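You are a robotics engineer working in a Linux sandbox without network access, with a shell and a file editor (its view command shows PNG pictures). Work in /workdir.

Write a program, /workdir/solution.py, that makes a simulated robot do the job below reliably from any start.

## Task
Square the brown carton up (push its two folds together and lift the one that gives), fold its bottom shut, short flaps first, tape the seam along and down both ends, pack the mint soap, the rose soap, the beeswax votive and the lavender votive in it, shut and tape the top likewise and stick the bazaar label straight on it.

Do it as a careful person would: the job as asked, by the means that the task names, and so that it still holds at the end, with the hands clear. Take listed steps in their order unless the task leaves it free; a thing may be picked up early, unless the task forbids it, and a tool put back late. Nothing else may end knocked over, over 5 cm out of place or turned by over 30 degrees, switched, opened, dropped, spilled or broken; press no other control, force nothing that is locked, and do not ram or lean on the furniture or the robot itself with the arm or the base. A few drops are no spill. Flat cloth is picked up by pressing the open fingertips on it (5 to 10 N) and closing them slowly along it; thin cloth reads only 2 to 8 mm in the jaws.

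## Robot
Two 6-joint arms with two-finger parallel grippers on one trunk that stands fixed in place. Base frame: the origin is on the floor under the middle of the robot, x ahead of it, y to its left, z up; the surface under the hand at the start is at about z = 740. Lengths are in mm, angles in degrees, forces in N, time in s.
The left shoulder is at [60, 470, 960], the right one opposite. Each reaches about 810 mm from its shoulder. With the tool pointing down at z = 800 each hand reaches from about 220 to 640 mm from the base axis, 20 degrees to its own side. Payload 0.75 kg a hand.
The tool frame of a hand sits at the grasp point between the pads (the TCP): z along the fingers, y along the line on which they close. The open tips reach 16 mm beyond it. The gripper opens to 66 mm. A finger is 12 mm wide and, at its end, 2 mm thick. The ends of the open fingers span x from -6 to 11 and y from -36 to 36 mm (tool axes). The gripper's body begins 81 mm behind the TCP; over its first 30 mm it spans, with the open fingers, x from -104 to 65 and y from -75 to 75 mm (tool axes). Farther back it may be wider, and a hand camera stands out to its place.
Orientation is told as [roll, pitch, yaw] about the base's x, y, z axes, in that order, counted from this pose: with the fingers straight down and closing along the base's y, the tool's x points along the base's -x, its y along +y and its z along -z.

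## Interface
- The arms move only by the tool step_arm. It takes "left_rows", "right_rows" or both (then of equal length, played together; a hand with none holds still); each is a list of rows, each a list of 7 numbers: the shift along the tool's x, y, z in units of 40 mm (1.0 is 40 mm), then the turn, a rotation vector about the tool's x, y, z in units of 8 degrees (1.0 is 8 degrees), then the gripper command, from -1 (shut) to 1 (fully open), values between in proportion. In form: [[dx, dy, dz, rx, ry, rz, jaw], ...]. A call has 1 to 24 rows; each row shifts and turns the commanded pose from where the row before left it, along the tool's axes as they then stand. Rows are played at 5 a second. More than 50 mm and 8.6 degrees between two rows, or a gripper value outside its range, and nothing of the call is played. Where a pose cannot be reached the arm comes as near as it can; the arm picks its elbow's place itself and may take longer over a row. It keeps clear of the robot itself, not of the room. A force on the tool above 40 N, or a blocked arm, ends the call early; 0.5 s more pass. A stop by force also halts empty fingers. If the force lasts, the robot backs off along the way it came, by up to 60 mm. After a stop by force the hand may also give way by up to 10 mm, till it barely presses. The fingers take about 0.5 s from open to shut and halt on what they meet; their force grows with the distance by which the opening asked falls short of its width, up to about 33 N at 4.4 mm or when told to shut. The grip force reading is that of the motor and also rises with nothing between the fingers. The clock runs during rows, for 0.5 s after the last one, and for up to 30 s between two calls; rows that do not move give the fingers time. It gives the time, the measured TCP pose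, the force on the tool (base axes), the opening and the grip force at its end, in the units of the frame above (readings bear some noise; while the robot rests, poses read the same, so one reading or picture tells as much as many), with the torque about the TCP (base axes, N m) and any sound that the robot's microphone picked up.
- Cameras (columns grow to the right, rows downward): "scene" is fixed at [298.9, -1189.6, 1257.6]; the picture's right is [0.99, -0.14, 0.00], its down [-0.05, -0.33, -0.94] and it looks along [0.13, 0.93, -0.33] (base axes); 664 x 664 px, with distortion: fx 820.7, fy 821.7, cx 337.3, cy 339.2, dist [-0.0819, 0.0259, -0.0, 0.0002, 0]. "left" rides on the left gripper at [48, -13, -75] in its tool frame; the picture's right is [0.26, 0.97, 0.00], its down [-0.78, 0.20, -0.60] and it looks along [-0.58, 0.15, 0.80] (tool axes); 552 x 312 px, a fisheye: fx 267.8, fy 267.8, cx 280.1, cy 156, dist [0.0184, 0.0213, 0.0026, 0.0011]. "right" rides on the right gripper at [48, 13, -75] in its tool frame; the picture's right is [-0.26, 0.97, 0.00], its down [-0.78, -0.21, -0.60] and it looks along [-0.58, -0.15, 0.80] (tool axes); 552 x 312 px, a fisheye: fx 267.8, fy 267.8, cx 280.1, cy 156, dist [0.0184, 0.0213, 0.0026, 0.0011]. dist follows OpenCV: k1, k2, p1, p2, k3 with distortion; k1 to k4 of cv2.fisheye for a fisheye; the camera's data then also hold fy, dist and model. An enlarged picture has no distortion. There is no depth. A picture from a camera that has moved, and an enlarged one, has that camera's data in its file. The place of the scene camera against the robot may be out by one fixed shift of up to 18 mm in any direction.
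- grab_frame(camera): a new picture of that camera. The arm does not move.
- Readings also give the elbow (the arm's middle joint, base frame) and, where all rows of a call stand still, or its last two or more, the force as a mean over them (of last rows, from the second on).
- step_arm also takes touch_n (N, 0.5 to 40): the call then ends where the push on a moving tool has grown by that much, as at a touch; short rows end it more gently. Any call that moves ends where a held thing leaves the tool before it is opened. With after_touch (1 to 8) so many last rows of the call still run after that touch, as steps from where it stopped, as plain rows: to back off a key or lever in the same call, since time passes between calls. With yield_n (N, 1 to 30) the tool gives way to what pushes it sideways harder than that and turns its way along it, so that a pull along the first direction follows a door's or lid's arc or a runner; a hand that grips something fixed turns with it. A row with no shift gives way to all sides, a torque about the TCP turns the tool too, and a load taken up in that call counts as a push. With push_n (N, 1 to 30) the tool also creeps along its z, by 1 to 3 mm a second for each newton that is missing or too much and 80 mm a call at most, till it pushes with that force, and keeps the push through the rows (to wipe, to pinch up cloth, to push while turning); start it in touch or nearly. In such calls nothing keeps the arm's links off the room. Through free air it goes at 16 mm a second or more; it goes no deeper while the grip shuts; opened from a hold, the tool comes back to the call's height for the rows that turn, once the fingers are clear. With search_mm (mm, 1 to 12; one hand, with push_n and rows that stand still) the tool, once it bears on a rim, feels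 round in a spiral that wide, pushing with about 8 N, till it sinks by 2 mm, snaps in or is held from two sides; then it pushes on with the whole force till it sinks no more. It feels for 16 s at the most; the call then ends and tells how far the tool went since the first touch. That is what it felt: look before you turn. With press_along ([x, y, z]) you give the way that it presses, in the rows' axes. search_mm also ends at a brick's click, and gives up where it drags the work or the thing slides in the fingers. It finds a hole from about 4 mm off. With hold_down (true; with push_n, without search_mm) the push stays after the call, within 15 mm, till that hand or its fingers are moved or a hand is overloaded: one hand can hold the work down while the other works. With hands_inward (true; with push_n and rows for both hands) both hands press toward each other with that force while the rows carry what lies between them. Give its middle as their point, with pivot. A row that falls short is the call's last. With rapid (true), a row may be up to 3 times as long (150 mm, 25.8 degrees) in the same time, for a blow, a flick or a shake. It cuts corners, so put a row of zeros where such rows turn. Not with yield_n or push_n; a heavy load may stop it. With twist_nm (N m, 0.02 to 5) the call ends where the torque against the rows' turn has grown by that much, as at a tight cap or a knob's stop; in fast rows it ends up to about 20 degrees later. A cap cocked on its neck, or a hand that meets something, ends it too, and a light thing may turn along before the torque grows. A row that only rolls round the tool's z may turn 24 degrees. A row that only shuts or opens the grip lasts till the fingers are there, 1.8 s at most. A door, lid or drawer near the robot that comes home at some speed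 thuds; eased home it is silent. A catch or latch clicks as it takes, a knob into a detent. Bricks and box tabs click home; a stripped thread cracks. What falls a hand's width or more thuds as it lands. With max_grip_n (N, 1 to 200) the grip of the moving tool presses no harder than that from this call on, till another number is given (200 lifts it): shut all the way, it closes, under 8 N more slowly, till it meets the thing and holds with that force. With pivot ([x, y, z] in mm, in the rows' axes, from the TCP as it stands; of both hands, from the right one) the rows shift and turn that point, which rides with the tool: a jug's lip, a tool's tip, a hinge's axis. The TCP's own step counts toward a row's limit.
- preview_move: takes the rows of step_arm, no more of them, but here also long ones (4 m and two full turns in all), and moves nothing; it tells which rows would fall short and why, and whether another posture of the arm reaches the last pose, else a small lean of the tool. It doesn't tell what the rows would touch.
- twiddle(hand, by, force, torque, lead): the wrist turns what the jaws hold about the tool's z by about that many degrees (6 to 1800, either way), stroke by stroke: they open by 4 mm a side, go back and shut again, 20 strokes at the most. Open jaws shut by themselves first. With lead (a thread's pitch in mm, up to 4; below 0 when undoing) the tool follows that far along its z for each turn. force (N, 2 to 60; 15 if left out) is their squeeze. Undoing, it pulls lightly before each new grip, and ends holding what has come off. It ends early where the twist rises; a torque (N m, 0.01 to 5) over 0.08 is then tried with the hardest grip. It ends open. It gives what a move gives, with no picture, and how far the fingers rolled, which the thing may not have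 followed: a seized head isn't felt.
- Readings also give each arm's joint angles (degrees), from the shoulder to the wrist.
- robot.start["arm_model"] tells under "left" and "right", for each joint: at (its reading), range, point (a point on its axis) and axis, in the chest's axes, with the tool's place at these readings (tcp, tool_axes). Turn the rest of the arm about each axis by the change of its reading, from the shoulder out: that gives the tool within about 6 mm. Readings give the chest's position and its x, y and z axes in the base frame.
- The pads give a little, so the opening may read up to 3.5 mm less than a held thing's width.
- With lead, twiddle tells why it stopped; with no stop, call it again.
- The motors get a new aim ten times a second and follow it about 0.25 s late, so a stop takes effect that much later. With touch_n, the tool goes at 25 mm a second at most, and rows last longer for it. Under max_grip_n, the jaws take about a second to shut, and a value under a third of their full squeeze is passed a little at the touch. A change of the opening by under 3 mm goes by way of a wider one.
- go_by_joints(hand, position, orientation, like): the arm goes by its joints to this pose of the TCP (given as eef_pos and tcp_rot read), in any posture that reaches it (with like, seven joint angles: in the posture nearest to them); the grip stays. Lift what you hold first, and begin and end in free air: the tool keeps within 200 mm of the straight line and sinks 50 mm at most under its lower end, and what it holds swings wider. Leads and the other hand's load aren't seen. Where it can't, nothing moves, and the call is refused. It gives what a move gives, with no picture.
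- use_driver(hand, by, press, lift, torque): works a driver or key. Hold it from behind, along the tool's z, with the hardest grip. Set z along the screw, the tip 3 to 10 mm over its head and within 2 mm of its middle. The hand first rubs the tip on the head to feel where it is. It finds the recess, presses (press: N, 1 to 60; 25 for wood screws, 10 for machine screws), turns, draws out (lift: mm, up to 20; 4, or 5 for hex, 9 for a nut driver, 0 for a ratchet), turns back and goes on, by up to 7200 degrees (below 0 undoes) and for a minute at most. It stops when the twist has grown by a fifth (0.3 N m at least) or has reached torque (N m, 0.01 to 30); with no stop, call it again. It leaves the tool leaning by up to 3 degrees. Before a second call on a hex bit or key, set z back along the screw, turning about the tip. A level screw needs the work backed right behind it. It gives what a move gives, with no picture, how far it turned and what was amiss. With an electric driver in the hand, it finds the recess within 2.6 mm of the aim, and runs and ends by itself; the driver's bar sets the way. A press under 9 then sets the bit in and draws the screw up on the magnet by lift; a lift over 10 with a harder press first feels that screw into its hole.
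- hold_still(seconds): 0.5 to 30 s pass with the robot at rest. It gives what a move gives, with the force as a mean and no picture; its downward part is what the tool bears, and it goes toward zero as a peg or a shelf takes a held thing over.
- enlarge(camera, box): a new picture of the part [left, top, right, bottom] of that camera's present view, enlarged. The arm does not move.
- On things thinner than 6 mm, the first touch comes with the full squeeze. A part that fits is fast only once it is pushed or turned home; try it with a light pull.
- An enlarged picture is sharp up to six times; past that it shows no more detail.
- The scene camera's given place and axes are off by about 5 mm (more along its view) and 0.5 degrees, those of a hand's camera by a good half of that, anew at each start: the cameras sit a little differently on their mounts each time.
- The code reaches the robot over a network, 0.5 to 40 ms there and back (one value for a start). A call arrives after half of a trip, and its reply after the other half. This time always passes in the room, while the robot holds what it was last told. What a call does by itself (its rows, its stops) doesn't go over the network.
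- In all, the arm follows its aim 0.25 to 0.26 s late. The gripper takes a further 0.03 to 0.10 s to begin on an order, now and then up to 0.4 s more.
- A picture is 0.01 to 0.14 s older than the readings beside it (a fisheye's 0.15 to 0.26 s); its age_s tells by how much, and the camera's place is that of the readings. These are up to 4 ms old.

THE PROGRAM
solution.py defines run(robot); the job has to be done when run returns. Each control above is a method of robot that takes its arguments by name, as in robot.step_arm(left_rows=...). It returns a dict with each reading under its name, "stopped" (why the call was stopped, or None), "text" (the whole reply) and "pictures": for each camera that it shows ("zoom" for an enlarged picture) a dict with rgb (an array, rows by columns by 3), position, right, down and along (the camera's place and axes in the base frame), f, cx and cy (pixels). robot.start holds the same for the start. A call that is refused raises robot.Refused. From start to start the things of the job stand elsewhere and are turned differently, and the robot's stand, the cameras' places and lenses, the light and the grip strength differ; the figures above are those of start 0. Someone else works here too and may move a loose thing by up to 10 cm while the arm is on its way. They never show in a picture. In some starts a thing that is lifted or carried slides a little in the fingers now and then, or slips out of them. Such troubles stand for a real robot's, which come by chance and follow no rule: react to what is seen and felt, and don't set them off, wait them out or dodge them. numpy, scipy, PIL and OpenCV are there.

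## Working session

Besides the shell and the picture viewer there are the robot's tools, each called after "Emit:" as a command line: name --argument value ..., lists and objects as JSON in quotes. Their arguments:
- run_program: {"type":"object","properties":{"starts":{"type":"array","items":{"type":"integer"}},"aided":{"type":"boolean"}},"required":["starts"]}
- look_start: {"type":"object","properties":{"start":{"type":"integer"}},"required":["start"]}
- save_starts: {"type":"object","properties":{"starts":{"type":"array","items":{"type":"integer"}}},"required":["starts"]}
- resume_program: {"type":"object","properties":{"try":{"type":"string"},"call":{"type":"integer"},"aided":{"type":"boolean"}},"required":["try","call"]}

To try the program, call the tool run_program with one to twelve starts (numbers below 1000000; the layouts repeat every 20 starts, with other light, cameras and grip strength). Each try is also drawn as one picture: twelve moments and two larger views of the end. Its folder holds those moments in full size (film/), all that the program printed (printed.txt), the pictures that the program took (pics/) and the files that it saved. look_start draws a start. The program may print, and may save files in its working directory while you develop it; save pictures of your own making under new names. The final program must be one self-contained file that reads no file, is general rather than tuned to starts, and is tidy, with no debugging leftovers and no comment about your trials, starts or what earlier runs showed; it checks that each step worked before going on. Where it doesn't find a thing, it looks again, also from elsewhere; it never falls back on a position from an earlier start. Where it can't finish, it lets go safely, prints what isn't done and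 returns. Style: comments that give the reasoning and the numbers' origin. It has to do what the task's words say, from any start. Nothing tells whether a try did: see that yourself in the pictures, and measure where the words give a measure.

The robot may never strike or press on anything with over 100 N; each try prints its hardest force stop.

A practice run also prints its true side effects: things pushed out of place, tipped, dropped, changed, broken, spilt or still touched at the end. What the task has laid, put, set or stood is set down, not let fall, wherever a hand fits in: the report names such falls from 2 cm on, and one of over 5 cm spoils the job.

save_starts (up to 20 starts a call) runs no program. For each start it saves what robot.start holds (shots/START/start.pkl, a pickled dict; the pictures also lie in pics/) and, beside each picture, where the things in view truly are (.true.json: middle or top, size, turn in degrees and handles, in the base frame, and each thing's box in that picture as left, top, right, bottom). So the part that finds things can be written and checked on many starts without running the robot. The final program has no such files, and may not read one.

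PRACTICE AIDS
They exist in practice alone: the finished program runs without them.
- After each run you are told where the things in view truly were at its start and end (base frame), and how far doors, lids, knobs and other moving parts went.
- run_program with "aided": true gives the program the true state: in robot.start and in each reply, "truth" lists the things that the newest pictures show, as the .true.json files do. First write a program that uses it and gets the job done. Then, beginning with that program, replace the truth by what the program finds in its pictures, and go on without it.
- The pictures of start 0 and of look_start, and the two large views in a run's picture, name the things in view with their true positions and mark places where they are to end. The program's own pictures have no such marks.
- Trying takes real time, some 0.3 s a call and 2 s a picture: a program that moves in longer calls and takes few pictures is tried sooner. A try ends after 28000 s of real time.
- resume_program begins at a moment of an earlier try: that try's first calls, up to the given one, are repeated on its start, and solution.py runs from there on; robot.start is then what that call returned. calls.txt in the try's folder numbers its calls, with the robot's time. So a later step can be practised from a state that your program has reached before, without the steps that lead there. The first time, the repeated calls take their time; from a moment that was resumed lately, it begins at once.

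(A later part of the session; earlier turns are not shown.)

Emit:
run_program --starts '[41,43,44,45,49,51,52,53,54,55,56,57]' --aided true

```text
start 41: the program ran to its end; ended at 1296 s after 669 calls; force stops 0; side effects: bazaar carton back bottom is still touched; bazaar carton front bottom is still touched; bazaar gun is still touched; picture: runs/090_start41/film.png
truly, at the start (base frame, mm): mint soap middle [339.0, 46.0, 753.0], turned 58.0 degrees; brown carton inside top [337.0, -141.0, 818.0], turned -97.0 degrees; rose soap middle [600.0, -125.0, 753.0], turned 38.0 degrees; beeswax votive middle [461.0, 15.0, 758.0], turned 168.0 degrees; lavender votive middle [427.0, 91.0, 758.0], turned 20.0 degrees; bazaar label middle [571.0, 117.0, 815.0], turned -86.0 degrees; brown carton back wall middle [363.0, -296.0, 751.0], turned to 178.0 degrees (shut 90.0, open 0.0); brown carton back bottom flap middle [274.0, -285.0, 751.0], turned to 0.0 degrees (shut 90.0, open 0.0); brown carton right wall middle [358.0, -331.0, 744.0], turned to 2.0 degrees (shut 90.0, open 0.0); brown carton back top flap middle [451.0, -307.0, 751.0], turned to 0.0 degrees (shut 90.0, open 0.0); brown carton right bottom flap middle [274.0, -320.0, 744.0], turned to -0.0 degrees (shut 90.0, open 0.0); brown carton right top flap middle [443.0, -341.0, 744.0], turned to -0.0 degrees (shut 90.0, open 0.0); brown carton left wall middle [385.0, -112.0, 748.0], turned to 2.0 degrees (shut 90.0, open 0.0); brown carton front bottom flap middle [293.0, -136.0, 742.0], turned to 0.0 degrees (shut 90.0, open 0.0); brown carton front top flap middle [469.0, -158.0, 742.0], turned to 0.0 degrees (shut 90.0, open 0.0); brown carton left bottom flap middle [301.0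, -102.0, 748.0], turned to 0.0 degrees (shut 90.0, open 0.0)
truly, at the end (base frame, mm): brown carton middle [343.0, -245.0, 866.0], turned -46.0 degrees; mint soap middle [340.0, 49.0, 753.0], turned 59.0 degrees; brown carton inside top [399.0, -192.0, 911.0], turned -46.0 degrees; rose soap middle [515.0, -620.0, 753.0], turned 147.0 degrees; beeswax votive middle [464.0, 29.0, 758.0], turned 167.0 degrees; lavender votive middle [335.0, 164.0, 758.0], turned 7.0 degrees; bazaar label middle [571.0, 117.0, 815.0], turned -86.0 degrees; brown carton left bottom flap middle [349.0, -142.0, 913.0], turned to 90.6 degrees (shut 90.0, open 0.0); red tape gun middle [474.0, -495.0, 836.0], turned 16.0 degrees; brown carton front bottom flap middle [371.0, -218.0, 917.0], turned to 90.3 degrees (shut 90.0, open 0.0); brown carton left wall middle [324.0, -113.0, 866.0], turned to 87.4 degrees (shut 90.0, open 0.0); brown carton back bottom flap middle [432.0, -170.0, 917.0], turned to 90.4 degrees (shut 90.0, open 0.0); brown carton back wall middle [459.0, -144.0, 866.0], turned to 92.6 degrees (shut 90.0, open 0.0); brown carton right bottom flap middle [453.0, -246.0, 912.0], turned to 92.3 degrees (shut 90.0, open 0.0); brown carton left top flap middle [324.0, -113.0, 781.0], turned to -0.1 degrees (shut 90.0, open 0.0); brown carton front top flap middle [345.0, -243.0, 778.0], turned to 3.2 degrees (shut 90.0, open 0.0)
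truly, parts that move: brown carton back wall turns from 90 (shut) to 0 (open) degrees: 178 at the start, 55.1 to 178 on the way, 92.6 at the end; brown carton back bottom flap turns from 90 (shut) to 0 (open) degrees: 0 at the start, -13.8 to 90.4 on the way, 90.4 at the end; brown carton right wall turns from 90 (shut) to 0 (open) degrees: 2 at the start, 2 to 124.9 on the way, 87.4 at the end; brown carton back top flap turns from 90 (shut) to 0 (open) degrees: 0 at the start, 0 to 3.6 on the way, 0.3 at the end; brown carton right bottom flap turns from 90 (shut) to 0 (open) degrees: -0 at the start, -0 to 171.8 on the way, 92.3 at the end; brown carton right top flap turns from 90 (shut) to 0 (open) degrees: -0 at the start, -0 to 0.1 on the way, 0.1 at the end; brown carton left wall turns from 90 (shut) to 0 (open) degrees: 2 at the start, 2 to 124.9 on the way, 87.4 at the end; brown carton front bottom flap turns from 90 (shut) to 0 (open) degrees: 0 at the start, -1.5 to 90.3 on the way, 90.3 at the end

start 43: the program ran to its end; ended at 2448 s after 1273 calls; force stops 0; side effects: none; picture: runs/090_start43/film.png
truly, at the start (base frame, mm): mint soap middle [624.0, -140.0, 753.0], turned -44.0 degrees; brown carton inside top [411.0, -255.0, 818.0], turned -56.0 degrees; rose soap middle [412.0, 90.0, 753.0], turned 178.0 degrees; beeswax votive middle [340.0, 112.0, 758.0], turned -119.0 degrees; lavender votive middle [480.0, -2.0, 758.0], turned 153.0 degrees; bazaar label middle [629.0, 44.0, 815.0], turned -83.0 degrees; brown carton back bottom flap middle [459.0, -404.0, 751.0], turned to 0.0 degrees (shut 90.0, open 0.0); brown carton back wall middle [532.0, -354.0, 751.0], turned to 178.0 degrees (shut 90.0, open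 0.0); brown carton front bottom flap middle [374.0, -280.0, 742.0], turned to 0.0 degrees (shut 90.0, open 0.0); brown carton right bottom flap middle [482.0, -431.0, 744.0], turned to -0.0 degrees (shut 90.0, open 0.0); brown carton left bottom flap middle [358.0, -249.0, 748.0], turned to 0.0 degrees (shut 90.0, open 0.0); brown carton right wall middle [552.0, -383.0, 744.0], turned to 2.0 degrees (shut 90.0, open 0.0); brown carton left wall middle [428.0, -201.0, 748.0], turned to 2.0 degrees (shut 90.0, open 0.0); brown carton back top flap middle [605.0, -304.0, 751.0], turned to 0.0 degrees (shut 90.0, open 0.0); brown carton right top flap middle [622.0, -335.0, 744.0], turned to -0.0 degrees (shut 90.0, open 0.0); brown carton front top flap middle [521.0, -180.0, 742.0], turned to 0.0 degrees (shut 90.0, open 0.0)
truly, at the end (base frame, mm): brown carton middle [453.0, -115.0, 792.0], turned -49.0 degrees; bazaar label middle [421.0, -146.0, 845.0], turned -140.0 degrees; brown carton back top flap middle [369.0, -195.0, 843.0], turned to 90.2 degrees (shut 90.0, open 0.0); brown carton right top flap middle [443.0, -224.0, 839.0], turned to 90.0 degrees (shut 90.0, open 0.0); brown carton back wall middle [340.0, -220.0, 792.0], turned to 92.3 degrees (shut 90.0, open 0.0); brown carton right wall middle [469.0, -252.0, 792.0], turned to 87.7 degrees (shut 90.0, open 0.0); brown carton front top flap middle [424.0, -140.0, 843.0], turned to 90.3 degrees (shut 90.0, open 0.0); brown carton left top flap middle [349.0, -111.0, 839.0], turned to 90.0 degrees (shut 90.0, open 0.0); brown carton right bottom flap middle [443.0, -224.0, 745.0], turned to 89.7 degrees (shut 90.0, open 0.0); brown carton back bottom flap middle [369.0, -195.0, 742.0], turned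 to 90.0 degrees (shut 90.0, open 0.0); brown carton left wall middle [323.0, -83.0, 792.0], turned to 87.7 degrees (shut 90.0, open 0.0); red tape gun middle [598.0, -585.0, 769.0], turned 9.0 degrees
truly, parts that move: brown carton back bottom flap turns from 90 (shut) to 0 (open) degrees: 0 at the start, -6.8 to 90.4 on the way, 90 at the end; brown carton back wall turns from 90 (shut) to 0 (open) degrees: 178 at the start, 51.8 to 178 on the way, 92.3 at the end; brown carton front bottom flap turns from 90 (shut) to 0 (open) degrees: 0 at the start, -1.5 to 90.3 on the way, 90 at the end; brown carton right bottom flap turns from 90 (shut) to 0 (open) degrees: -0 at the start, -0 to 165.8 on the way, 89.7 at the end; brown carton left bottom flap turns from 90 (shut) to 0 (open) degrees: 0 at the start, 0 to 164.5 on the way, 89.7 at the end; brown carton right wall turns from 90 (shut) to 0 (open) degrees: 2 at the start, 2 to 128.2 on the way, 87.7 at the end; brown carton left wall turns from 90 (shut) to 0 (open) degrees: 2 at the start, 2 to 128.2 on the way, 87.7 at the end; brown carton back top flap turns from 90 (shut) to 0 (open) degrees: 0 at the start, -46.5 to 90.3 on the way, 90.2 at the end

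start 44: the program ran to its end; ended at 465 s after 247 calls; force stops 0; side effects: none; picture: runs/090_start44/film.png
truly, at the start (base frame, mm): brown carton middle [424.0, -181.0, 742.0], turned -81.0 degrees; mint soap middle [400.0, 5.0, 753.0], turned -169.0 degrees; brown carton inside top [380.0, -187.0, 818.0], turned -81.0 degrees; rose soap middle [498.0, 144.0, 753.0], turned 17.0 degrees; beeswax votive middle [362.0, 176.0, 758.0], turned 75.0 degrees; lavender votive middle [588.0, -54.0, 758.0], turned 166.0 degrees; bazaar label middle [591.0, 126.0, 815.0], turned -84.0 degrees; brown carton left bottom flap middle [334.0, -159.0, 748.0], turned to 0.0 degrees (shut 90.0, open 0.0); brown carton front bottom flap middle [336.0, -194.0, 742.0], turned to 0.0 degrees (shut 90.0, open 0.0); brown carton left wall middle [418.0, -146.0, 748.0], turned to 2.0 degrees (shut 90.0, open 0.0); brown carton left top flap middle [502.0, -133.0, 748.0], turned to 0.0 degrees (shut 90.0, open 0.0); brown carton back bottom flap middle [358.0, -342.0, 751.0], turned to 0.0 degrees (shut 90.0, open 0.0); brown carton front top flap middle [511.0, -168.0, 742.0], turned to 0.0 degrees (shut 90.0, open 0.0); brown carton back wall middle [446.0, -329.0, 751.0], turned to 178.0 degrees (shut 90.0, open 0.0); brown carton right bottom flap middle [367.0, -376.0, 744.0], turned to -0.0 degrees (shut 90.0, open 0.0); label feeder middle [616.0, 129.0, 777.0], turned -84.0 degrees
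truly, at the end (base frame, mm): brown carton middle [366.0, -219.0, 866.0], turned -15.0 degrees; mint soap middle [407.0, 104.0, 753.0], turned 148.0 degrees; rose soap middle [466.0, 183.0, 753.0], turned -29.0 degrees; beeswax votive middle [362.0, 176.0, 758.0], turned 75.0 degrees; lavender votive middle [589.0, -618.0, 758.0], turned 137.0 degrees; bazaar label middle [591.0, 126.0, 815.0], turned -84.0 degrees; brown carton front bottom flap middle [366.0, -219.0, 955.0], turned to -0.4 degrees (shut 90.0, open 0.0); brown carton back bottom flap middle [413.0, -72.0, 955.0], turned to -1.4 degrees (shut 90.0, open 0.0); label feeder middle [616.0, 129.0, 777.0], turned -84.0 degrees; brown carton back wall middle [413.0, -72.0, 866.0], turned to 92.7 degrees (shut 90.0, open 0.0); brown carton back top flap middle [413.0, -73.0, 778.0], turned to 1.1 degrees (shut 90.0, open 0.0); brown carton right bottom flap middle [497.0, -175.0, 951.0], turned to -0.0 degrees (shut 90.0, open 0.0); brown carton front top flap middle [366.0, -219.0, 778.0], turned to 0.0 degrees (shut 90.0, open 0.0); brown carton left wall middle [282.0, -116.0, 866.0], turned to 87.3 degrees (shut 90.0, open 0.0); brown carton right wall middle [498.0, -175.0, 866.0], turned to 87.3 degrees (shut 90.0, open 0.0); red tape gun middle [557.0, -494.0, 769.0], turned 11.0 degrees
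truly, parts that move: brown carton left bottom flap turns from 90 (shut) to 0 (open) degrees: 0 at the start, 0 to 172 on the way, 108.5 at the end; brown carton front bottom flap turns from 90 (shut) to 0 (open) degrees: 0 at the start, -0.4 to 1.7 on the way, -0.4 at the end; brown carton left wall turns from 90 (shut) to 0 (open) degrees: 2 at the start, 2 to 126.4 on the way, 87.3 at the end; brown carton left top flap turns from 90 (shut) to 0 (open) degrees: 0 at the start, 0 to 0.3 on the way, 0.2 at the end; brown carton back bottom flap turns from 90 (shut) to 0 (open) degrees: 0 at the start, -2.3 to 0 on the way, -1.4 at the end; brown carton front top flap turns from 90 (shut) to 0 (open) degrees: 0 at the start, -0.4 to 1 on the way, 0 at the end; brown carton back wall turns from 90 (shut) to 0 (open) degrees: 178 at the start, 53.6 to 178 on the way, 92.7 at the end; brown carton right bottom flap turns from 90 (shut) to 0 (open) degrees: -0 at the start, -0 to -0 on the way, -0 at the end

start 45: the program ran to its end; ended at 1863 s after 943 calls; force stops 0; side effects: none; picture: runs/090_start45/film.png
truly, at the start (base frame, mm): brown carton middle [430.0, -169.0, 742.0], turned -91.0 degrees; mint soap middle [305.0, 54.0, 753.0], turned 81.0 degrees; brown carton inside top [386.0, -168.0, 818.0], turned -91.0 degrees; rose soap middle [446.0, 185.0, 753.0], turned 91.0 degrees; beeswax votive middle [422.0, 37.0, 758.0], turned -78.0 degrees; lavender votive middle [557.0, -18.0, 758.0], turned 31.0 degrees; bazaar label middle [574.0, 112.0, 815.0], turned -99.0 degrees; brown carton left bottom flap middle [346.0, -132.0, 748.0], turned to 0.0 degrees (shut 90.0, open 0.0); brown carton front bottom flap middle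 [341.0, -167.0, 742.0], turned to 0.0 degrees (shut 90.0, open 0.0); label feeder middle [599.0, 108.0, 777.0], turned -99.0 degrees; brown carton left wall middle [431.0, -134.0, 748.0], turned to 2.0 degrees (shut 90.0, open 0.0); brown carton back bottom flap middle [338.0, -317.0, 751.0], turned to 0.0 degrees (shut 90.0, open 0.0); brown carton left top flap middle [516.0, -136.0, 748.0], turned to 0.0 degrees (shut 90.0, open 0.0); brown carton right bottom flap middle [341.0, -352.0, 744.0], turned to -0.0 degrees (shut 90.0, open 0.0); brown carton back wall middle [426.0, -319.0, 751.0], turned to 178.0 degrees (shut 90.0, open 0.0); brown carton front top flap middle [519.0, -172.0, 742.0], turned to 0.0 degrees (shut 90.0, open 0.0)
truly, at the end (base frame, mm): brown carton middle [442.0, -122.0, 792.0], turned -47.0 degrees; bazaar label middle [408.0, -162.0, 845.0], turned -137.0 degrees; brown carton back top flap middle [362.0, -206.0, 843.0], turned to 90.1 degrees (shut 90.0, open 0.0); brown carton right top flap middle [437.0, -232.0, 839.0], turned to 90.0 degrees (shut 90.0, open 0.0); brown carton back wall middle [334.0, -232.0, 792.0], turned to 92.6 degrees (shut 90.0, open 0.0); brown carton right wall middle [464.0, -259.0, 792.0], turned to 87.4 degrees (shut 90.0, open 0.0); brown carton front top flap middle [414.0, -148.0, 843.0], turned to 90.3 degrees (shut 90.0, open 0.0); red tape gun middle [553.0, -501.0, 769.0], turned 11.0 degrees; brown carton left top flap middle [339.0, -122.0, 839.0], turned to 90.0 degrees (shut 90.0, open 0.0); brown carton right bottom flap middle [437.0, -232.0, 745.0], turned to 89.7 degrees (shut 90.0, open 0.0); brown carton left wall middle [311.0, -96.0, 792.0], turned to 87.4 degrees (shut 90.0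, open 0.0); label feeder middle [600.0, 108.0, 777.0], turned -99.0 degrees
truly, parts that move: brown carton left bottom flap turns from 90 (shut) to 0 (open) degrees: 0 at the start, 0 to 168.5 on the way, 89.7 at the end; brown carton front bottom flap turns from 90 (shut) to 0 (open) degrees: 0 at the start, -1.6 to 90.3 on the way, 90 at the end; brown carton left wall turns from 90 (shut) to 0 (open) degrees: 2 at the start, 2 to 126.9 on the way, 87.4 at the end; brown carton back bottom flap turns from 90 (shut) to 0 (open) degrees: 0 at the start, -2.8 to 90.3 on the way, 90 at the end; brown carton left top flap turns from 90 (shut) to 0 (open) degrees: 0 at the start, 0 to 167.4 on the way, 90 at the end; brown carton right bottom flap turns from 90 (shut) to 0 (open) degrees: -0 at the start, -0.1 to 164.7 on the way, 89.7 at the end; brown carton back wall turns from 90 (shut) to 0 (open) degrees: 178 at the start, 53.1 to 178 on the way, 92.6 at the end; brown carton front top flap turns from 90 (shut) to 0 (open) degrees: 0 at the start, -54.2 to 90.3 on the way, 90.3 at the end

start 49: the program ran to its end; ended at 2238 s after 1169 calls; force stops 0; side effects: none; picture: runs/090_start49/film.png
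truly, at the start (base frame, mm): brown carton middle [346.0, -242.0, 742.0], turned -87.0 degrees; mint soap middle [367.0, 30.0, 753.0], turned -105.0 degrees; brown carton inside top [302.0, -244.0, 818.0], turned -87.0 degrees; rose soap middle [467.0, 64.0, 753.0], turned 93.0 degrees; beeswax votive middle [345.0, 120.0, 758.0], turned -22.0 degrees; lavender votive middle [355.0, -53.0, 758.0], turned 12.0 degrees; bazaar label middle [586.0, -47.0, 815.0], turned -85.0 degrees; brown carton back top flap middle [442.0, -388.0, 751.0], turned to 0.0 degrees (shut 90.0, open 0.0); brown carton back wall middle [353.0, -392.0, 751.0], turned to 178.0 degrees (shut 90.0, open 0.0); brown carton front top flap middle [435.0, -238.0, 742.0], turned to 0.0 degrees (shut 90.0, open 0.0); red tape gun middle [447.0, -605.0, 769.0], turned 25.0 degrees; brown carton back bottom flap middle [264.0, -396.0, 751.0], turned to 0.0 degrees (shut 90.0, open 0.0); label feeder middle [612.0, -44.0, 777.0], turned -85.0 degrees; brown carton left top flap middle [430.0, -203.0, 748.0], turned to 0.0 degrees (shut 90.0, open 0.0); brown carton left wall middle [345.0, -207.0, 748.0], turned to 2.0 degrees (shut 90.0, open 0.0); brown carton left bottom flap middle [260.0, -211.0, 748.0], turned to 0.0 degrees (shut 90.0, open 0.0)
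truly, at the end (base frame, mm): brown carton middle [445.0, -120.0, 792.0], turned -49.0 degrees; mint soap middle [387.0, -131.0, 760.0], turned -24.0 degrees; bazaar label middle [414.0, -156.0, 845.0], turned -140.0 degrees; brown carton back top flap middle [361.0, -200.0, 843.0], turned to 90.2 degrees (shut 90.0, open 0.0); brown carton right top flap middle [436.0, -229.0, 839.0], turned to 90.0 degrees (shut 90.0, open 0.0); brown carton back wall middle [333.0, -225.0, 792.0], turned to 92.4 degrees (shut 90.0, open 0.0); red tape gun middle [455.0, -607.0, 769.0], turned 24.0 degrees; brown carton right wall middle [462.0, -257.0, 792.0], turned to 87.6 degrees (shut 90.0, open 0.0); brown carton front top flap middle [416.0, -145.0, 843.0], turned to 90.3 degrees (shut 90.0, open 0.0); brown carton left top flap middle [342.0, -116.0, 839.0], turned to 90.0 degrees (shut 90.0, open 0.0); brown carton left wall middle [315.0, -88.0, 792.0], turned to 87.6 degrees (shut 90.0, open 0.0)
truly, parts that move: brown carton back top flap turns from 90 (shut) to 0 (open) degrees: 0 at the start, -41.7 to 90.3 on the way, 90.2 at the end; brown carton back wall turns from 90 (shut) to 0 (open) degrees: 178 at the start, 54.6 to 178 on the way, 92.4 at the end; brown carton front top flap turns from 90 (shut) to 0 (open) degrees: 0 at the start, -39 to 90.4 on the way, 90.3 at the end; brown carton back bottom flap turns from 90 (shut) to 0 (open) degrees: 0 at the start, -13.4 to 90.4 on the way, 90 at the end; brown carton left top flap turns from 90 (shut) to 0 (open) degrees: 0 at the start, -0.1 to 169.1 on the way, 90 at the end; brown carton left wall turns from 90 (shut) to 0 (open) degrees: 2 at the start, 2 to 125.4 on the way, 87.6 at the end; brown carton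 left bottom flap turns from 90 (shut) to 0 (open) degrees: 0 at the start, 0 to 168 on the way, 89.7 at the end; brown carton front bottom flap turns from 90 (shut) to 0 (open) degrees: 0 at the start, -1.5 to 90.4 on the way, 90 at the end

start 51: the program ran to its end; ended at 2360 s after 1219 calls; force stops 0; side effects: none; picture: runs/090_start51/film.png
truly, at the start (base frame, mm): brown carton middle [459.0, -155.0, 742.0], turned -62.0 degrees; mint soap middle [301.0, -13.0, 753.0], turned 81.0 degrees; brown carton inside top [419.0, -176.0, 818.0], turned -62.0 degrees; rose soap middle [318.0, 83.0, 753.0], turned -128.0 degrees; beeswax votive middle [417.0, 96.0, 758.0], turned 5.0 degrees; lavender votive middle [491.0, 15.0, 758.0], turned -50.0 degrees; bazaar label middle [543.0, 151.0, 815.0], turned -96.0 degrees; brown carton front bottom flap middle [380.0, -196.0, 742.0], turned to 0.0 degrees (shut 90.0, open 0.0); brown carton left bottom flap middle [367.0, -164.0, 748.0], turned to 0.0 degrees (shut 90.0, open 0.0); brown carton left wall middle [442.0, -124.0, 748.0], turned to 2.0 degrees (shut 90.0, open 0.0); brown carton back bottom flap middle [450.0, -329.0, 751.0], turned to 0.0 degrees (shut 90.0, open 0.0); brown carton back wall middle [528.0, -288.0, 751.0], turned to 178.0 degrees (shut 90.0, open 0.0); brown carton right bottom flap middle [469.0, -358.0, 744.0], turned to -0.0 degrees (shut 90.0, open 0.0); brown carton left top flap middle [517.0, -85.0, 748.0], turned to 0.0 degrees (shut 90.0, open 0.0); brown carton front top flap middle [537.0, -114.0, 742.0], turned to 0.0 degrees (shut 90.0, open 0.0); brown carton right wall middle [545.0, -319.0, 744.0], turned to 2.0 degrees (shut 90.0, open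 0.0)
truly, at the end (base frame, mm): brown carton middle [460.0, -127.0, 792.0], turned -52.0 degrees; bazaar label middle [421.0, -153.0, 845.0], turned -142.0 degrees; brown carton back top flap middle [373.0, -203.0, 843.0], turned to 90.3 degrees (shut 90.0, open 0.0); brown carton right top flap middle [446.0, -235.0, 839.0], turned to 90.4 degrees (shut 90.0, open 0.0); brown carton back wall middle [343.0, -226.0, 792.0], turned to 92.5 degrees (shut 90.0, open 0.0); brown carton right wall middle [471.0, -264.0, 792.0], turned to 87.5 degrees (shut 90.0, open 0.0); red tape gun middle [541.0, -513.0, 769.0], turned 13.0 degrees; brown carton front top flap middle [430.0, -150.0, 843.0], turned to 90.4 degrees (shut 90.0, open 0.0); brown carton right bottom flap middle [446.0, -235.0, 745.0], turned to 89.7 degrees (shut 90.0, open 0.0); brown carton left top flap middle [358.0, -117.0, 838.0], turned to 92.0 degrees (shut 90.0, open 0.0); brown carton back bottom flap middle [373.0, -203.0, 742.0], turned to 90.0 degrees (shut 90.0, open 0.0); label feeder middle [569.0, 148.0, 777.0], turned -96.0 degrees; brown carton left wall middle [333.0, -88.0, 792.0], turned to 87.5 degrees (shut 90.0, open 0.0)
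truly, parts that move: brown carton front bottom flap turns from 90 (shut) to 0 (open) degrees: 0 at the start, -1.6 to 90.3 on the way, 90 at the end; brown carton left bottom flap turns from 90 (shut) to 0 (open) degrees: 0 at the start, 0 to 170.9 on the way, 89.7 at the end; brown carton left wall turns from 90 (shut) to 0 (open) degrees: 2 at the start, 2 to 125.7 on the way, 87.5 at the end; brown carton back bottom flap turns from 90 (shut) to 0 (open) degrees: 0 at the start, -1.9 to 90.4 on the way, 90 at the end; brown carton back wall turns from 90 (shut) to 0 (open) degrees: 178 at the start, 54.3 to 178 on the way, 92.5 at the end; brown carton right bottom flap turns from 90 (shut) to 0 (open) degrees: -0 at the start, -0 to 166.4 on the way, 89.7 at the end; brown carton left top flap turns from 90 (shut) to 0 (open) degrees: 0 at the start, 0 to 172 on the way, 92 at the end; brown carton front top flap turns from 90 (shut) to 0 (open) degrees: 0 at the start, -45.1 to 90.4 on the way, 90.4 at the end

start 52: the program ran to its end; ended at 2311 s after 1132 calls; force stops 0; side effects: none; picture: runs/090_start52/film.png
truly, at the start (base frame, mm): mint soap middle [523.0, 79.0, 753.0], turned 117.0 degrees; brown carton inside top [415.0, -100.0, 818.0], turned -90.0 degrees; rose soap middle [494.0, 236.0, 753.0], turned -41.0 degrees; beeswax votive middle [345.0, 150.0, 758.0], turned 126.0 degrees; lavender votive middle [619.0, 51.0, 758.0], turned 103.0 degrees; bazaar label middle [625.0, 170.0, 815.0], turned -90.0 degrees; brown carton left bottom flap middle [375.0, -65.0, 748.0], turned to 0.0 degrees (shut 90.0, open 0.0); brown carton front bottom flap middle [371.0, -100.0, 742.0], turned to 0.0 degrees (shut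 90.0, open 0.0); brown carton left wall middle [460.0, -65.0, 748.0], turned to 2.0 degrees (shut 90.0, open 0.0); brown carton back bottom flap middle [371.0, -250.0, 751.0], turned to 0.0 degrees (shut 90.0, open 0.0); brown carton back wall middle [460.0, -250.0, 751.0], turned to 178.0 degrees (shut 90.0, open 0.0); brown carton right bottom flap middle [375.0, -285.0, 744.0], turned to -0.0 degrees (shut 90.0, open 0.0); brown carton left top flap middle [545.0, -65.0, 748.0], turned to 0.0 degrees (shut 90.0, open 0.0); brown carton front top flap middle [549.0, -100.0, 742.0], turned to 0.0 degrees (shut 90.0, open 0.0); brown carton right wall middle [460.0, -285.0, 744.0], turned to 2.0 degrees (shut 90.0, open 0.0); brown carton back top flap middle [549.0, -250.0, 751.0], turned to 0.0 degrees (shut 90.0, open 0.0)
truly, at the end (base frame, mm): brown carton middle [462.0, -133.0, 792.0], turned -48.0 degrees; bazaar label middle [428.0, -168.0, 845.0], turned -138.0 degrees; brown carton back top flap middle [381.0, -215.0, 843.0], turned to 90.1 degrees (shut 90.0, open 0.0); brown carton right top flap middle [455.0, -243.0, 839.0], turned to 90.1 degrees (shut 90.0, open 0.0); brown carton back wall middle [352.0, -240.0, 792.0], turned to 92.6 degrees (shut 90.0, open 0.0); brown carton right wall middle [482.0, -270.0, 792.0], turned to 87.4 degrees (shut 90.0, open 0.0); red tape gun middle [516.0, -503.0, 769.0], turned 9.0 degrees; brown carton front top flap middle [434.0, -158.0, 843.0], turned to 90.3 degrees (shut 90.0, open 0.0); brown carton back bottom flap middle [381.0, -215.0, 742.0], turned to 90.0 degrees (shut 90.0, open 0.0); brown carton left wall middle [332.0, -103.0, 792.0], turned to 87.4 degrees (shut 90.0, open 0.0)
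truly, parts that move: brown carton left bottom flap turns from 90 (shut) to 0 (open) degrees: 0 at the start, 0 to 166.9 on the way, 89.7 at the end; brown carton front bottom flap turns from 90 (shut) to 0 (open) degrees: 0 at the start, -1.5 to 90.4 on the way, 90 at the end; brown carton left wall turns from 90 (shut) to 0 (open) degrees: 2 at the start, 2 to 126.3 on the way, 87.4 at the end; brown carton back bottom flap turns from 90 (shut) to 0 (open) degrees: 0 at the start, -2.5 to 90.3 on the way, 90 at the end; brown carton back wall turns from 90 (shut) to 0 (open) degrees: 178 at the start, 53.7 to 178 on the way, 92.6 at the end; brown carton right bottom flap turns from 90 (shut) to 0 (open) degrees: -0 at the start, -0 to 167.5 on the way, 89.7 at the end; brown carton left top flap turns from 90 (shut) to 0 (open) degrees: 0 at the start, -0.1 to 168.4 on the way, 90.5 at the end; brown carton front top flap turns from 90 (shut) to 0 (open) degrees: 0 at the start, -32.2 to 90.3 on the way, 90.3 at the end

start 53: the program ran to its end; ended at 1888 s after 995 calls; force stops 0; side effects: none; picture: runs/090_start53/film.png
truly, at the start (base frame, mm): brown carton middle [460.0, -50.0, 742.0], turned -90.0 degrees; mint soap middle [413.0, 246.0, 753.0], turned -174.0 degrees; brown carton inside top [415.0, -50.0, 818.0], turned -90.0 degrees; rose soap middle [516.0, 263.0, 753.0], turned -86.0 degrees; beeswax votive middle [401.0, 97.0, 758.0], turned 82.0 degrees; lavender votive middle [643.0, 102.0, 758.0], turned 173.0 degrees; bazaar label middle [625.0, 220.0, 815.0], turned -90.0 degrees; brown carton front bottom flap middle [371.0, -50.0, 742.0], turned to 0.0 degrees (shut 90.0, open 0.0); brown carton left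 bottom flap middle [375.0, -15.0, 748.0], turned to 0.0 degrees (shut 90.0, open 0.0); brown carton back bottom flap middle [371.0, -200.0, 751.0], turned to 0.0 degrees (shut 90.0, open 0.0); brown carton left wall middle [460.0, -15.0, 748.0], turned to 2.0 degrees (shut 90.0, open 0.0); brown carton right bottom flap middle [375.0, -235.0, 744.0], turned to -0.0 degrees (shut 90.0, open 0.0); brown carton back wall middle [460.0, -200.0, 751.0], turned to 178.0 degrees (shut 90.0, open 0.0); brown carton right wall middle [460.0, -235.0, 744.0], turned to 2.0 degrees (shut 90.0, open 0.0); brown carton left top flap middle [545.0, -15.0, 748.0], turned to 0.0 degrees (shut 90.0, open 0.0); brown carton front top flap middle [549.0, -50.0, 742.0], turned to 0.0 degrees (shut 90.0, open 0.0)
truly, at the end (base frame, mm): brown carton middle [441.0, -116.0, 792.0], turned -48.0 degrees; brown carton inside top [384.0, -168.0, 748.0], turned -48.0 degrees; bazaar label middle [404.0, -150.0, 845.0], turned -137.0 degrees; brown carton back top flap middle [360.0, -198.0, 843.0], turned to 90.0 degrees (shut 90.0, open 0.0); brown carton right top flap middle [434.0, -226.0, 839.0], turned to 90.5 degrees (shut 90.0, open 0.0); brown carton back wall middle [331.0, -224.0, 792.0], turned to 92.6 degrees (shut 90.0, open 0.0); brown carton right wall middle [461.0, -253.0, 792.0], turned to 87.4 degrees (shut 90.0, open 0.0); red tape gun middle [519.0, -450.0, 769.0], turned 11.0 degrees; brown carton front top flap middle [413.0, -142.0, 843.0], turned to 90.4 degrees (shut 90.0, open 0.0); brown carton left top flap middle [338.0, -114.0, 838.0], turned to 92.1 degrees (shut 90.0, open 0.0); brown carton back bottom flap middle [360.0, -198.0, 742.0], turned to 90.0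 degrees (shut 90.0, open 0.0); brown carton left wall middle [311.0, -87.0, 792.0], turned to 87.4 degrees (shut 90.0, open 0.0); brown carton front bottom flap middle [413.0, -142.0, 742.0], turned to 90.0 degrees (shut 90.0, open 0.0)
truly, parts that move: brown carton front bottom flap turns from 90 (shut) to 0 (open) degrees: 0 at the start, -1.5 to 90.3 on the way, 90 at the end; brown carton left bottom flap turns from 90 (shut) to 0 (open) degrees: 0 at the start, 0 to 162.3 on the way, 89.7 at the end; brown carton back bottom flap turns from 90 (shut) to 0 (open) degrees: 0 at the start, -1.9 to 90.4 on the way, 90 at the end; brown carton left wall turns from 90 (shut) to 0 (open) degrees: 2 at the start, 2 to 129 on the way, 87.4 at the end; brown carton right bottom flap turns from 90 (shut) to 0 (open) degrees: -0 at the start, -0 to 171.6 on the way, 89.7 at the end; brown carton back wall turns from 90 (shut) to 0 (open) degrees: 178 at the start, 51 to 178 on the way, 92.6 at the end; brown carton right wall turns from 90 (shut) to 0 (open) degrees: 2 at the start, 2 to 129 on the way, 87.4 at the end; brown carton left top flap turns from 90 (shut) to 0 (open) degrees: 0 at the start, 0 to 171.7 on the way, 92.1 at the end

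start 54: the program ran to its end; ended at 1279 s after 662 calls; force stops 0; side effects: bazaar carton back bottom is still touched; bazaar carton front bottom is still touched; bazaar gun is still touched; picture: runs/090_start54/film.png
truly, at the start (base frame, mm): brown carton middle [486.0, -129.0, 742.0], turned -82.0 degrees; mint soap middle [468.0, 55.0, 753.0], turned 26.0 degrees; brown carton inside top [442.0, -135.0, 818.0], turned -82.0 degrees; rose soap middle [546.0, 148.0, 753.0], turned 175.0 degrees; beeswax votive middle [348.0, 116.0, 758.0], turned 92.0 degrees; lavender votive middle [439.0, 173.0, 758.0], turned 180.0 degrees; bazaar label middle [642.0, 61.0, 815.0], turned -65.0 degrees; brown carton left bottom flap middle [397.0, -106.0, 748.0], turned to 0.0 degrees (shut 90.0, open 0.0); brown carton front bottom flap middle [398.0, -141.0, 742.0], turned to 0.0 degrees (shut 90.0, open 0.0); brown carton left wall middle [481.0, -94.0, 748.0], turned to 2.0 degrees (shut 90.0, open 0.0); label feeder middle [666.0, 72.0, 777.0], turned -65.0 degrees; brown carton left top flap middle [565.0, -82.0, 748.0], turned to 0.0 degrees (shut 90.0, open 0.0); brown carton back bottom flap middle [420.0, -290.0, 751.0], turned to 0.0 degrees (shut 90.0, open 0.0); brown carton front top flap middle [574.0, -116.0, 742.0], turned to 0.0 degrees (shut 90.0, open 0.0); brown carton back wall middle [508.0, -277.0, 751.0], turned to 178.0 degrees (shut 90.0, open 0.0)
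truly, at the end (base frame, mm): brown carton middle [343.0, -247.0, 866.0], turned -47.0 degrees; mint soap middle [330.0, 52.0, 753.0], turned -73.0 degrees; brown carton inside top [399.0, -195.0, 911.0], turned -47.0 degrees; rose soap middle [546.0, 148.0, 753.0], turned 175.0 degrees; beeswax votive middle [348.0, 116.0, 758.0], turned 92.0 degrees; lavender votive middle [435.0, 187.0, 758.0], turned -177.0 degrees; bazaar label middle [642.0, 61.0, 815.0], turned -65.0 degrees; brown carton left bottom flap middle [350.0, -145.0, 912.0], turned to 91.0 degrees (shut 90.0, open 0.0); brown carton front bottom flap middle [371.0, -221.0, 917.0], turned to 90.3 degrees (shut 90.0, open 0.0); red tape gun middle [497.0, -491.0, 835.0], turned 17.0 degrees; brown carton back bottom flap middle [432.0, -173.0, 917.0], turned to 90.3 degrees (shut 90.0, open 0.0); brown carton left wall middle [325.0, -116.0, 866.0], turned to 87.4 degrees (shut 90.0, open 0.0); brown carton back wall middle [459.0, -147.0, 866.0], turned to 92.6 degrees (shut 90.0, open 0.0); brown carton left top flap middle [325.0, -116.0, 781.0], turned to -0.1 degrees (shut 90.0, open 0.0); brown carton front top flap middle [344.0, -247.0, 778.0], turned to 1.1 degrees (shut 90.0, open 0.0); brown carton back top flap middle [459.0, -147.0, 778.0], turned to 0.2 degrees (shut 90.0, open 0.0)
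truly, parts that move: brown carton left bottom flap turns from 90 (shut) to 0 (open) degrees: 0 at the start, 0 to 172 on the way, 91 at the end; brown carton front bottom flap turns from 90 (shut) to 0 (open) degrees: 0 at the start, -1.5 to 90.4 on the way, 90.3 at the end; brown carton left wall turns from 90 (shut) to 0 (open) degrees: 2 at the start, 2 to 131.1 on the way, 87.4 at the end; brown carton left top flap turns from 90 (shut) to 0 (open) degrees: 0 at the start, -0.1 to 0 on the way, -0.1 at the end; brown carton back bottom flap turns from 90 (shut) to 0 (open) degrees: 0 at the start, -2 to 90.3 on the way, 90.3 at the end; brown carton front top flap turns from 90 (shut) to 0 (open) degrees: 0 at the start, 0 to 1.6 on the way, 1.1 at the end; brown carton back wall turns from 90 (shut) to 0 (open) degrees: 178 at the start, 48.9 to 178 on the way, 92.6 at the end; brown carton back top flap turns from 90 (shut) to 0 (open) degrees: 0 at the start, 0 to 3.4 on the way, 0.2 at the end

start 55: the program ran to its end; ended at 446 s after 239 calls; force stops 1, the hardest at 46 N; side effects: none; picture: runs/090_start55/film.png
truly, at the start (base frame, mm): brown carton middle [402.0, -270.0, 742.0], turned -34.0 degrees; mint soap middle [321.0, -82.0, 753.0], turned -178.0 degrees; brown carton inside top [377.0, -307.0, 818.0], turned -34.0 degrees; rose soap middle [332.0, 4.0, 753.0], turned -114.0 degrees; beeswax votive middle [333.0, 92.0, 758.0], turned 117.0 degrees; lavender votive middle [470.0, 17.0, 758.0], turned 130.0 degrees; bazaar label middle [600.0, -71.0, 815.0], turned -99.0 degrees; brown carton left bottom flap middle [326.0, -321.0, 748.0], turned to 0.0 degrees (shut 90.0, open 0.0); brown carton front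 bottom flap middle [353.0, -344.0, 742.0], turned to 0.0 degrees (shut 90.0, open 0.0); brown carton left wall middle [373.0, -250.0, 748.0], turned to 2.0 degrees (shut 90.0, open 0.0); brown carton left top flap middle [421.0, -180.0, 748.0], turned to 0.0 degrees (shut 90.0, open 0.0); brown carton back bottom flap middle [477.0, -427.0, 751.0], turned to 0.0 degrees (shut 90.0, open 0.0); brown carton front top flap middle [452.0, -196.0, 742.0], turned to 0.0 degrees (shut 90.0, open 0.0); brown carton back wall middle [527.0, -354.0, 751.0], turned to 178.0 degrees (shut 90.0, open 0.0); label feeder middle [626.0, -75.0, 777.0], turned -99.0 degrees; brown carton right bottom flap middle [508.0, -444.0, 744.0], turned to -0.0 degrees (shut 90.0, open 0.0)
truly, at the end (base frame, mm): brown carton middle [380.0, -114.0, 742.0], turned -52.0 degrees; mint soap middle [413.0, 89.0, 753.0], turned 147.0 degrees; brown carton inside top [345.0, -142.0, 818.0], turned -52.0 degrees; rose soap middle [310.0, 25.0, 753.0], turned -135.0 degrees; beeswax votive middle [333.0, 92.0, 758.0], turned 117.0 degrees; lavender votive middle [471.0, 18.0, 758.0], turned 131.0 degrees; bazaar label middle [600.0, -71.0, 815.0], turned -99.0 degrees; brown carton left wall middle [341.0, -64.0, 802.0], turned to 50.0 degrees (shut 90.0, open 0.0); brown carton left bottom flap middle [274.0, -117.0, 802.0], turned to 0.2 degrees (shut 90.0, open 0.0); brown carton left top flap middle [408.0, -12.0, 802.0], turned to 0.0 degrees (shut 90.0, open 0.0); brown carton front bottom flap middle [310.0, -169.0, 742.0], turned to 0.1 degrees (shut 90.0, open 0.0); brown carton front top flap middle [450.0, -60.0, 742.0], turned to 0.3 degrees (shut 90.0, open 0.0); brown carton right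 wall middle [478.0, -240.0, 800.0], turned to 50.0 degrees (shut 90.0, open 0.0); brown carton back wall middle [439.0, -190.0, 860.0], turned to 130.0 degrees (shut 90.0, open 0.0); brown carton right bottom flap middle [411.0, -292.0, 800.0], turned to -0.0 degrees (shut 90.0, open 0.0); brown carton right top flap middle [545.0, -188.0, 800.0], turned to -0.0 degrees (shut 90.0, open 0.0)
truly, parts that move: brown carton left bottom flap turns from 90 (shut) to 0 (open) degrees: 0 at the start, 0 to 0.3 on the way, 0.2 at the end; brown carton front bottom flap turns from 90 (shut) to 0 (open) degrees: 0 at the start, 0 to 0.1 on the way, 0.1 at the end; brown carton left wall turns from 90 (shut) to 0 (open) degrees: 2 at the start, 2 to 104.9 on the way, 50 at the end; brown carton left top flap turns from 90 (shut) to 0 (open) degrees: 0 at the start, 0 to 0 on the way, 0 at the end; brown carton back bottom flap turns from 90 (shut) to 0 (open) degrees: 0 at the start, 0 to 0.1 on the way, 0.1 at the end; brown carton front top flap turns from 90 (shut) to 0 (open) degrees: 0 at the start, 0 to 0.3 on the way, 0.3 at the end; brown carton back wall turns from 90 (shut) to 0 (open) degrees: 178 at the start, 75.1 to 178 on the way, 130 at the end; brown carton right bottom flap turns from 90 (shut) to 0 (open) degrees: -0 at the start, -0 to -0 on the way, -0 at the end

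start 56: the program ran to its end; ended at 1773 s after 911 calls; force stops 0; side effects: none; picture: runs/090_start56/film.png
truly, at the start (base frame, mm): brown carton middle [373.0, -52.0, 742.0], turned -85.0 degrees; mint soap middle [372.0, 142.0, 753.0], turned 148.0 degrees; brown carton inside top [329.0, -56.0, 818.0], turned -85.0 degrees; rose soap middle [482.0, 272.0, 753.0], turned -118.0 degrees; beeswax votive middle [394.0, 234.0, 758.0], turned -167.0 degrees; lavender votive middle [544.0, 163.0, 758.0], turned 50.0 degrees; bazaar label middle [651.0, 159.0, 815.0], turned -89.0 degrees; brown carton left wall middle [370.0, -17.0, 748.0], turned to 2.0 degrees (shut 90.0, open 0.0); brown carton left bottom flap middle [286.0, -24.0, 748.0], turned to 0.0 degrees (shut 90.0, open 0.0); brown carton front bottom flap middle [285.0, -59.0, 742.0], turned to 0.0 degrees (shut 90.0, open 0.0); brown carton left top flap middle [455.0, -10.0, 748.0], turned to 0.0 degrees (shut 90.0, open 0.0); brown carton front top flap middle [462.0, -45.0, 742.0], turned to 0.0 degrees (shut 90.0, open 0.0); brown carton back wall middle [386.0, -202.0, 751.0], turned to 178.0 degrees (shut 90.0, open 0.0); brown carton back bottom flap middle [297.0, -209.0, 751.0], turned to 0.0 degrees (shut 90.0, open 0.0); brown carton back top flap middle [474.0, -194.0, 751.0], turned to 0.0 degrees (shut 90.0, open 0.0); brown carton right wall middle [389.0, -237.0, 744.0], turned to 2.0 degrees (shut 90.0, open 0.0)
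truly, at the end (base frame, mm): brown carton middle [441.0, -127.0, 792.0], turned -48.0 degrees; bazaar label middle [409.0, -162.0, 845.0], turned -137.0 degrees; brown carton back top flap middle [359.0, -209.0, 843.0], turned to 90.1 degrees (shut 90.0, open 0.0); brown carton right top flap middle [434.0, -236.0, 838.0], turned to 91.0 degrees (shut 90.0, open 0.0); brown carton back wall middle [331.0, -234.0, 792.0], turned to 92.6 degrees (shut 90.0, open 0.0); brown carton right wall middle [460.0, -264.0, 792.0], turned to 87.4 degrees (shut 90.0, open 0.0); brown carton front top flap middle [412.0, -152.0, 843.0], turned to 90.3 degrees (shut 90.0, open 0.0); brown carton left top flap middle [338.0, -124.0, 838.0], turned to 91.8 degrees (shut 90.0, open 0.0); brown carton right bottom flap middle [434.0, -236.0, 745.0], turned to 89.7 degrees (shut 90.0, open 0.0); brown carton back bottom flap middle [359.0, -209.0, 742.0], turned to 90.0 degrees (shut 90.0, open 0.0); red tape gun middle [569.0, -427.0, 769.0], turned 15.0 degrees; brown carton left wall middle [311.0, -97.0, 792.0], turned to 87.4 degrees (shut 90.0, open 0.0)
truly, parts that move: brown carton left wall turns from 90 (shut) to 0 (open) degrees: 2 at the start, 2 to 126.8 on the way, 87.4 at the end; brown carton left bottom flap turns from 90 (shut) to 0 (open) degrees: 0 at the start, 0 to 167.5 on the way, 89.7 at the end; brown carton front bottom flap turns from 90 (shut) to 0 (open) degrees: 0 at the start, -1.5 to 90.3 on the way, 90 at the end; brown carton left top flap turns from 90 (shut) to 0 (open) degrees: 0 at the start, 0 to 168.6 on the way, 91.8 at the end; brown carton front top flap turns from 90 (shut) to 0 (open) degrees: 0 at the start, -56.7 to 90.4 on the way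, 90.3 at the end; brown carton back wall turns from 90 (shut) to 0 (open) degrees: 178 at the start, 53.2 to 178 on the way, 92.6 at the end; brown carton back bottom flap turns from 90 (shut) to 0 (open) degrees: 0 at the start, -12.6 to 90.4 on the way, 90 at the end; brown carton back top flap turns from 90 (shut) to 0 (open) degrees: 0 at the start, -42.7 to 90.4 on the way, 90.1 at the end

start 57: the program ran to its end; ended at 2724 s after 1318 calls; force stops 0; side effects: bazaar rose was dropped, not set down; rose soap was let fall 7 cm into its place; picture: runs/090_start57/film.png
truly, at the start (base frame, mm): brown carton middle [391.0, -79.0, 742.0], turned -80.0 degrees; mint soap middle [576.0, 30.0, 753.0], turned 157.0 degrees; brown carton inside top [347.0, -87.0, 818.0], turned -80.0 degrees; rose soap middle [450.0, 274.0, 753.0], turned -162.0 degrees; beeswax votive middle [380.0, 184.0, 758.0], turned 60.0 degrees; lavender votive middle [396.0, 111.0, 758.0], turned -87.0 degrees; bazaar label middle [593.0, 203.0, 815.0], turned -71.0 degrees; brown carton left bottom flap middle [301.0, -59.0, 748.0], turned to 0.0 degrees (shut 90.0, open 0.0); brown carton left wall middle [385.0, -44.0, 748.0], turned to 2.0 degrees (shut 90.0, open 0.0); brown carton front bottom flap middle [304.0, -94.0, 742.0], turned to 0.0 degrees (shut 90.0, open 0.0); label feeder middle [618.0, 212.0, 777.0], turned -71.0 degrees; brown carton left top flap middle [469.0, -30.0, 748.0], turned to 0.0 degrees (shut 90.0, open 0.0); brown carton front top flap middle [479.0, -64.0, 742.0], turned to 0.0 degrees (shut 90.0, open 0.0); brown carton back bottom flap middle [329.0, -242.0, 751.0], turned to 0.0 degrees (shut 90.0, open 0.0); brown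 carton back wall middle [416.0, -227.0, 751.0], turned to 178.0 degrees (shut 90.0, open 0.0); brown carton back top flap middle [504.0, -212.0, 751.0], turned to 0.0 degrees (shut 90.0, open 0.0)
truly, at the end (base frame, mm): brown carton middle [456.0, -142.0, 792.0], turned -50.0 degrees; rose soap middle [461.0, 198.0, 763.0], turned 0.0 degrees; bazaar label middle [593.0, 203.0, 815.0], turned -71.0 degrees; brown carton back top flap middle [372.0, -220.0, 843.0], turned to 90.3 degrees (shut 90.0, open 0.0); brown carton right top flap middle [445.0, -251.0, 838.0], turned to 91.4 degrees (shut 90.0, open 0.0); brown carton back wall middle [342.0, -245.0, 792.0], turned to 92.6 degrees (shut 90.0, open 0.0); brown carton right wall middle [471.0, -279.0, 792.0], turned to 87.4 degrees (shut 90.0, open 0.0); brown carton front top flap middle [427.0, -166.0, 843.0], turned to 90.4 degrees (shut 90.0, open 0.0); brown carton left top flap middle [353.0, -136.0, 838.0], turned to 92.1 degrees (shut 90.0, open 0.0); brown carton back bottom flap middle [372.0, -220.0, 742.0], turned to 90.0 degrees (shut 90.0, open 0.0); red tape gun middle [561.0, -411.0, 769.0], turned 16.0 degrees; brown carton left wall middle [328.0, -107.0, 792.0], turned to 87.4 degrees (shut 90.0, open 0.0); label feeder middle [618.0, 212.0, 777.0], turned -71.0 degrees; brown carton front bottom flap middle [427.0, -166.0, 742.0], turned to 90.0 degrees (shut 90.0, open 0.0)
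truly, parts that move: brown carton left bottom flap turns from 90 (shut) to 0 (open) degrees: 0 at the start, 0 to 170 on the way, 89.7 at the end; brown carton left wall turns from 90 (shut) to 0 (open) degrees: 2 at the start, 2 to 126.2 on the way, 87.4 at the end; brown carton front bottom flap turns from 90 (shut) to 0 (open) degrees: 0 at the start, -1.5 to 90.3 on the way, 90 at the end; brown carton left top flap turns from 90 (shut) to 0 (open) degrees: 0 at the start, -0.1 to 172 on the way, 92.1 at the end; brown carton front top flap turns from 90 (shut) to 0 (open) degrees: 0 at the start, -47 to 90.4 on the way, 90.4 at the end; brown carton back bottom flap turns from 90 (shut) to 0 (open) degrees: 0 at the start, -12.7 to 90.4 on the way, 90 at the end; brown carton back wall turns from 90 (shut) to 0 (open) degrees: 178 at the start, 53.8 to 178 on the way, 92.6 at the end; brown carton back top flap turns from 90 (shut) to 0 (open) degrees: 0 at the start, -48.7 to 90.4 on the way, 90.3 at the end
```

```bash
cd /workdir; for s in 41 43 44 45 49 51 52 53 54 55 56 57; do echo "== $s"; grep -i "trouble\|SKIP\|CAP\|is_taped\|DONE\|Error\|STOP\|lay_strip\|thud" runs/090_start$s/log.txt | grep -v "left the tool" | cut -c1-130 | tr -s ' ' | tr '\n' '|'; echo; done
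```

```text
== 41
 [253] is_taped False 0| [343] lay_strip| [434] is_taped False 0| [452] lay_strip| [540] is_taped False 0| [562] lay_strip| [647] is_taped False 0|[667] CAP shut and tape the bottom lay_strip|
== 43
 [307] is_taped False 0| [401] lay_strip| [485] is_taped True 0| [775] is_taped False 0| [872] lay_strip| [965] is_taped False 0| [984] lay_strip| [1076] is_taped False 0| [1093] lay_strip| [1184] is_taped False 0|[1206] SKIP shut and tape the top lay_strip|[1273] t=2448 DONE|
== 44
[202] trouble in fold the bottom's short flaps : no way is found to shift the carton|[224] trouble in fold the bottom's short flaps : no way is found to shift the carton|[245] trouble in fold the bottom's short flaps : no way is found to shift the carton|[245] TROUBLE fold the bottom's short flaps no way is found to shift the carton|
== 45
 [214] is_taped False 0| [309] lay_strip| [397] is_taped True 0| [722] is_taped False 0| [818] lay_strip| [900] is_taped True 0|[943] t=1863 DONE|
== 49
 [235] is_taped False 0| [335] lay_strip| [420] is_taped True 0| [685] is_taped False 0| [776] lay_strip| [867] is_taped False 0| [884] lay_strip| [975] is_taped False 0| [993] lay_strip| [1085] is_taped False 0|[1103] SKIP shut and tape the top lay_strip|[1169] t=2238 DONE|
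== 51
 [244] is_taped False 0| [344] lay_strip| [429] is_taped True 0| [714] is_taped False 0| [808] lay_strip| [904] is_taped False 0| [921] lay_strip| [1019] is_taped False 0| [1039] lay_strip| [1133] is_taped False 0|[1155] SKIP shut and tape the top lay_strip|[1219] t=2360 DONE|
== 52
 [220] is_taped False 0| [315] lay_strip| [394] is_taped True 0| [682] is_taped False 0| [777] lay_strip|[857] trouble in shut and tape the top : the carton is not seen standing| [871] is_taped False 0| [893] lay_strip|[970] trouble in shut and tape the top : the carton is not seen standing| [984] is_taped False 0| [1005] lay_strip|[1086] trouble in shut and tape the top : the carton is not seen standing|[1086] SKIP shut and tape the top the carton is not seen standing|[1132] t=2311 DONE|
== 53
 [229] is_taped False 0| [326] lay_strip| [406] is_taped True 0| [783] is_taped False 0| [873] lay_strip| [960] is_taped True 0|[995] t=1888 DONE|
== 54
 [249] is_taped False 0| [351] lay_strip| [434] is_taped False 0| [452] lay_strip| [536] is_taped False 0| [556] lay_strip| [642] is_taped False 0|[660] CAP shut and tape the bottom lay_strip|
== 55
 [208] STOP stopped in row 14 (right hand): the force on the tool passed its limit at 46 N (|[208] trouble in square the carton : the right hand was stopped: stopped in row 14 (right hand): the force on the tool passed its |[237] CAP square the carton push_open|
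== 56
 [200] is_taped False 0| [297] lay_strip| [381] is_taped True 0| [700] is_taped False 0| [789] lay_strip| [873] is_taped True 0|[911] t=1773 DONE|
== 57
 [226] is_taped False 0| [322] lay_strip| [401] is_taped True 0|[477] trouble in spread the top's long flaps : the long flaps do not stay spread|[608] trouble in pack the rose soap : the rose soap is not to be seen|[641] SKIP pack the rose soap take| [793] is_taped False 0| [942] lay_strip| [1038] is_taped False 0| [1059] lay_strip| [1154] is_taped False 0| [1175] lay_strip| [1272] is_taped False 0|[1293] SKIP shut and tape the top lay_strip|[1317] CAP lay the label on time|
```

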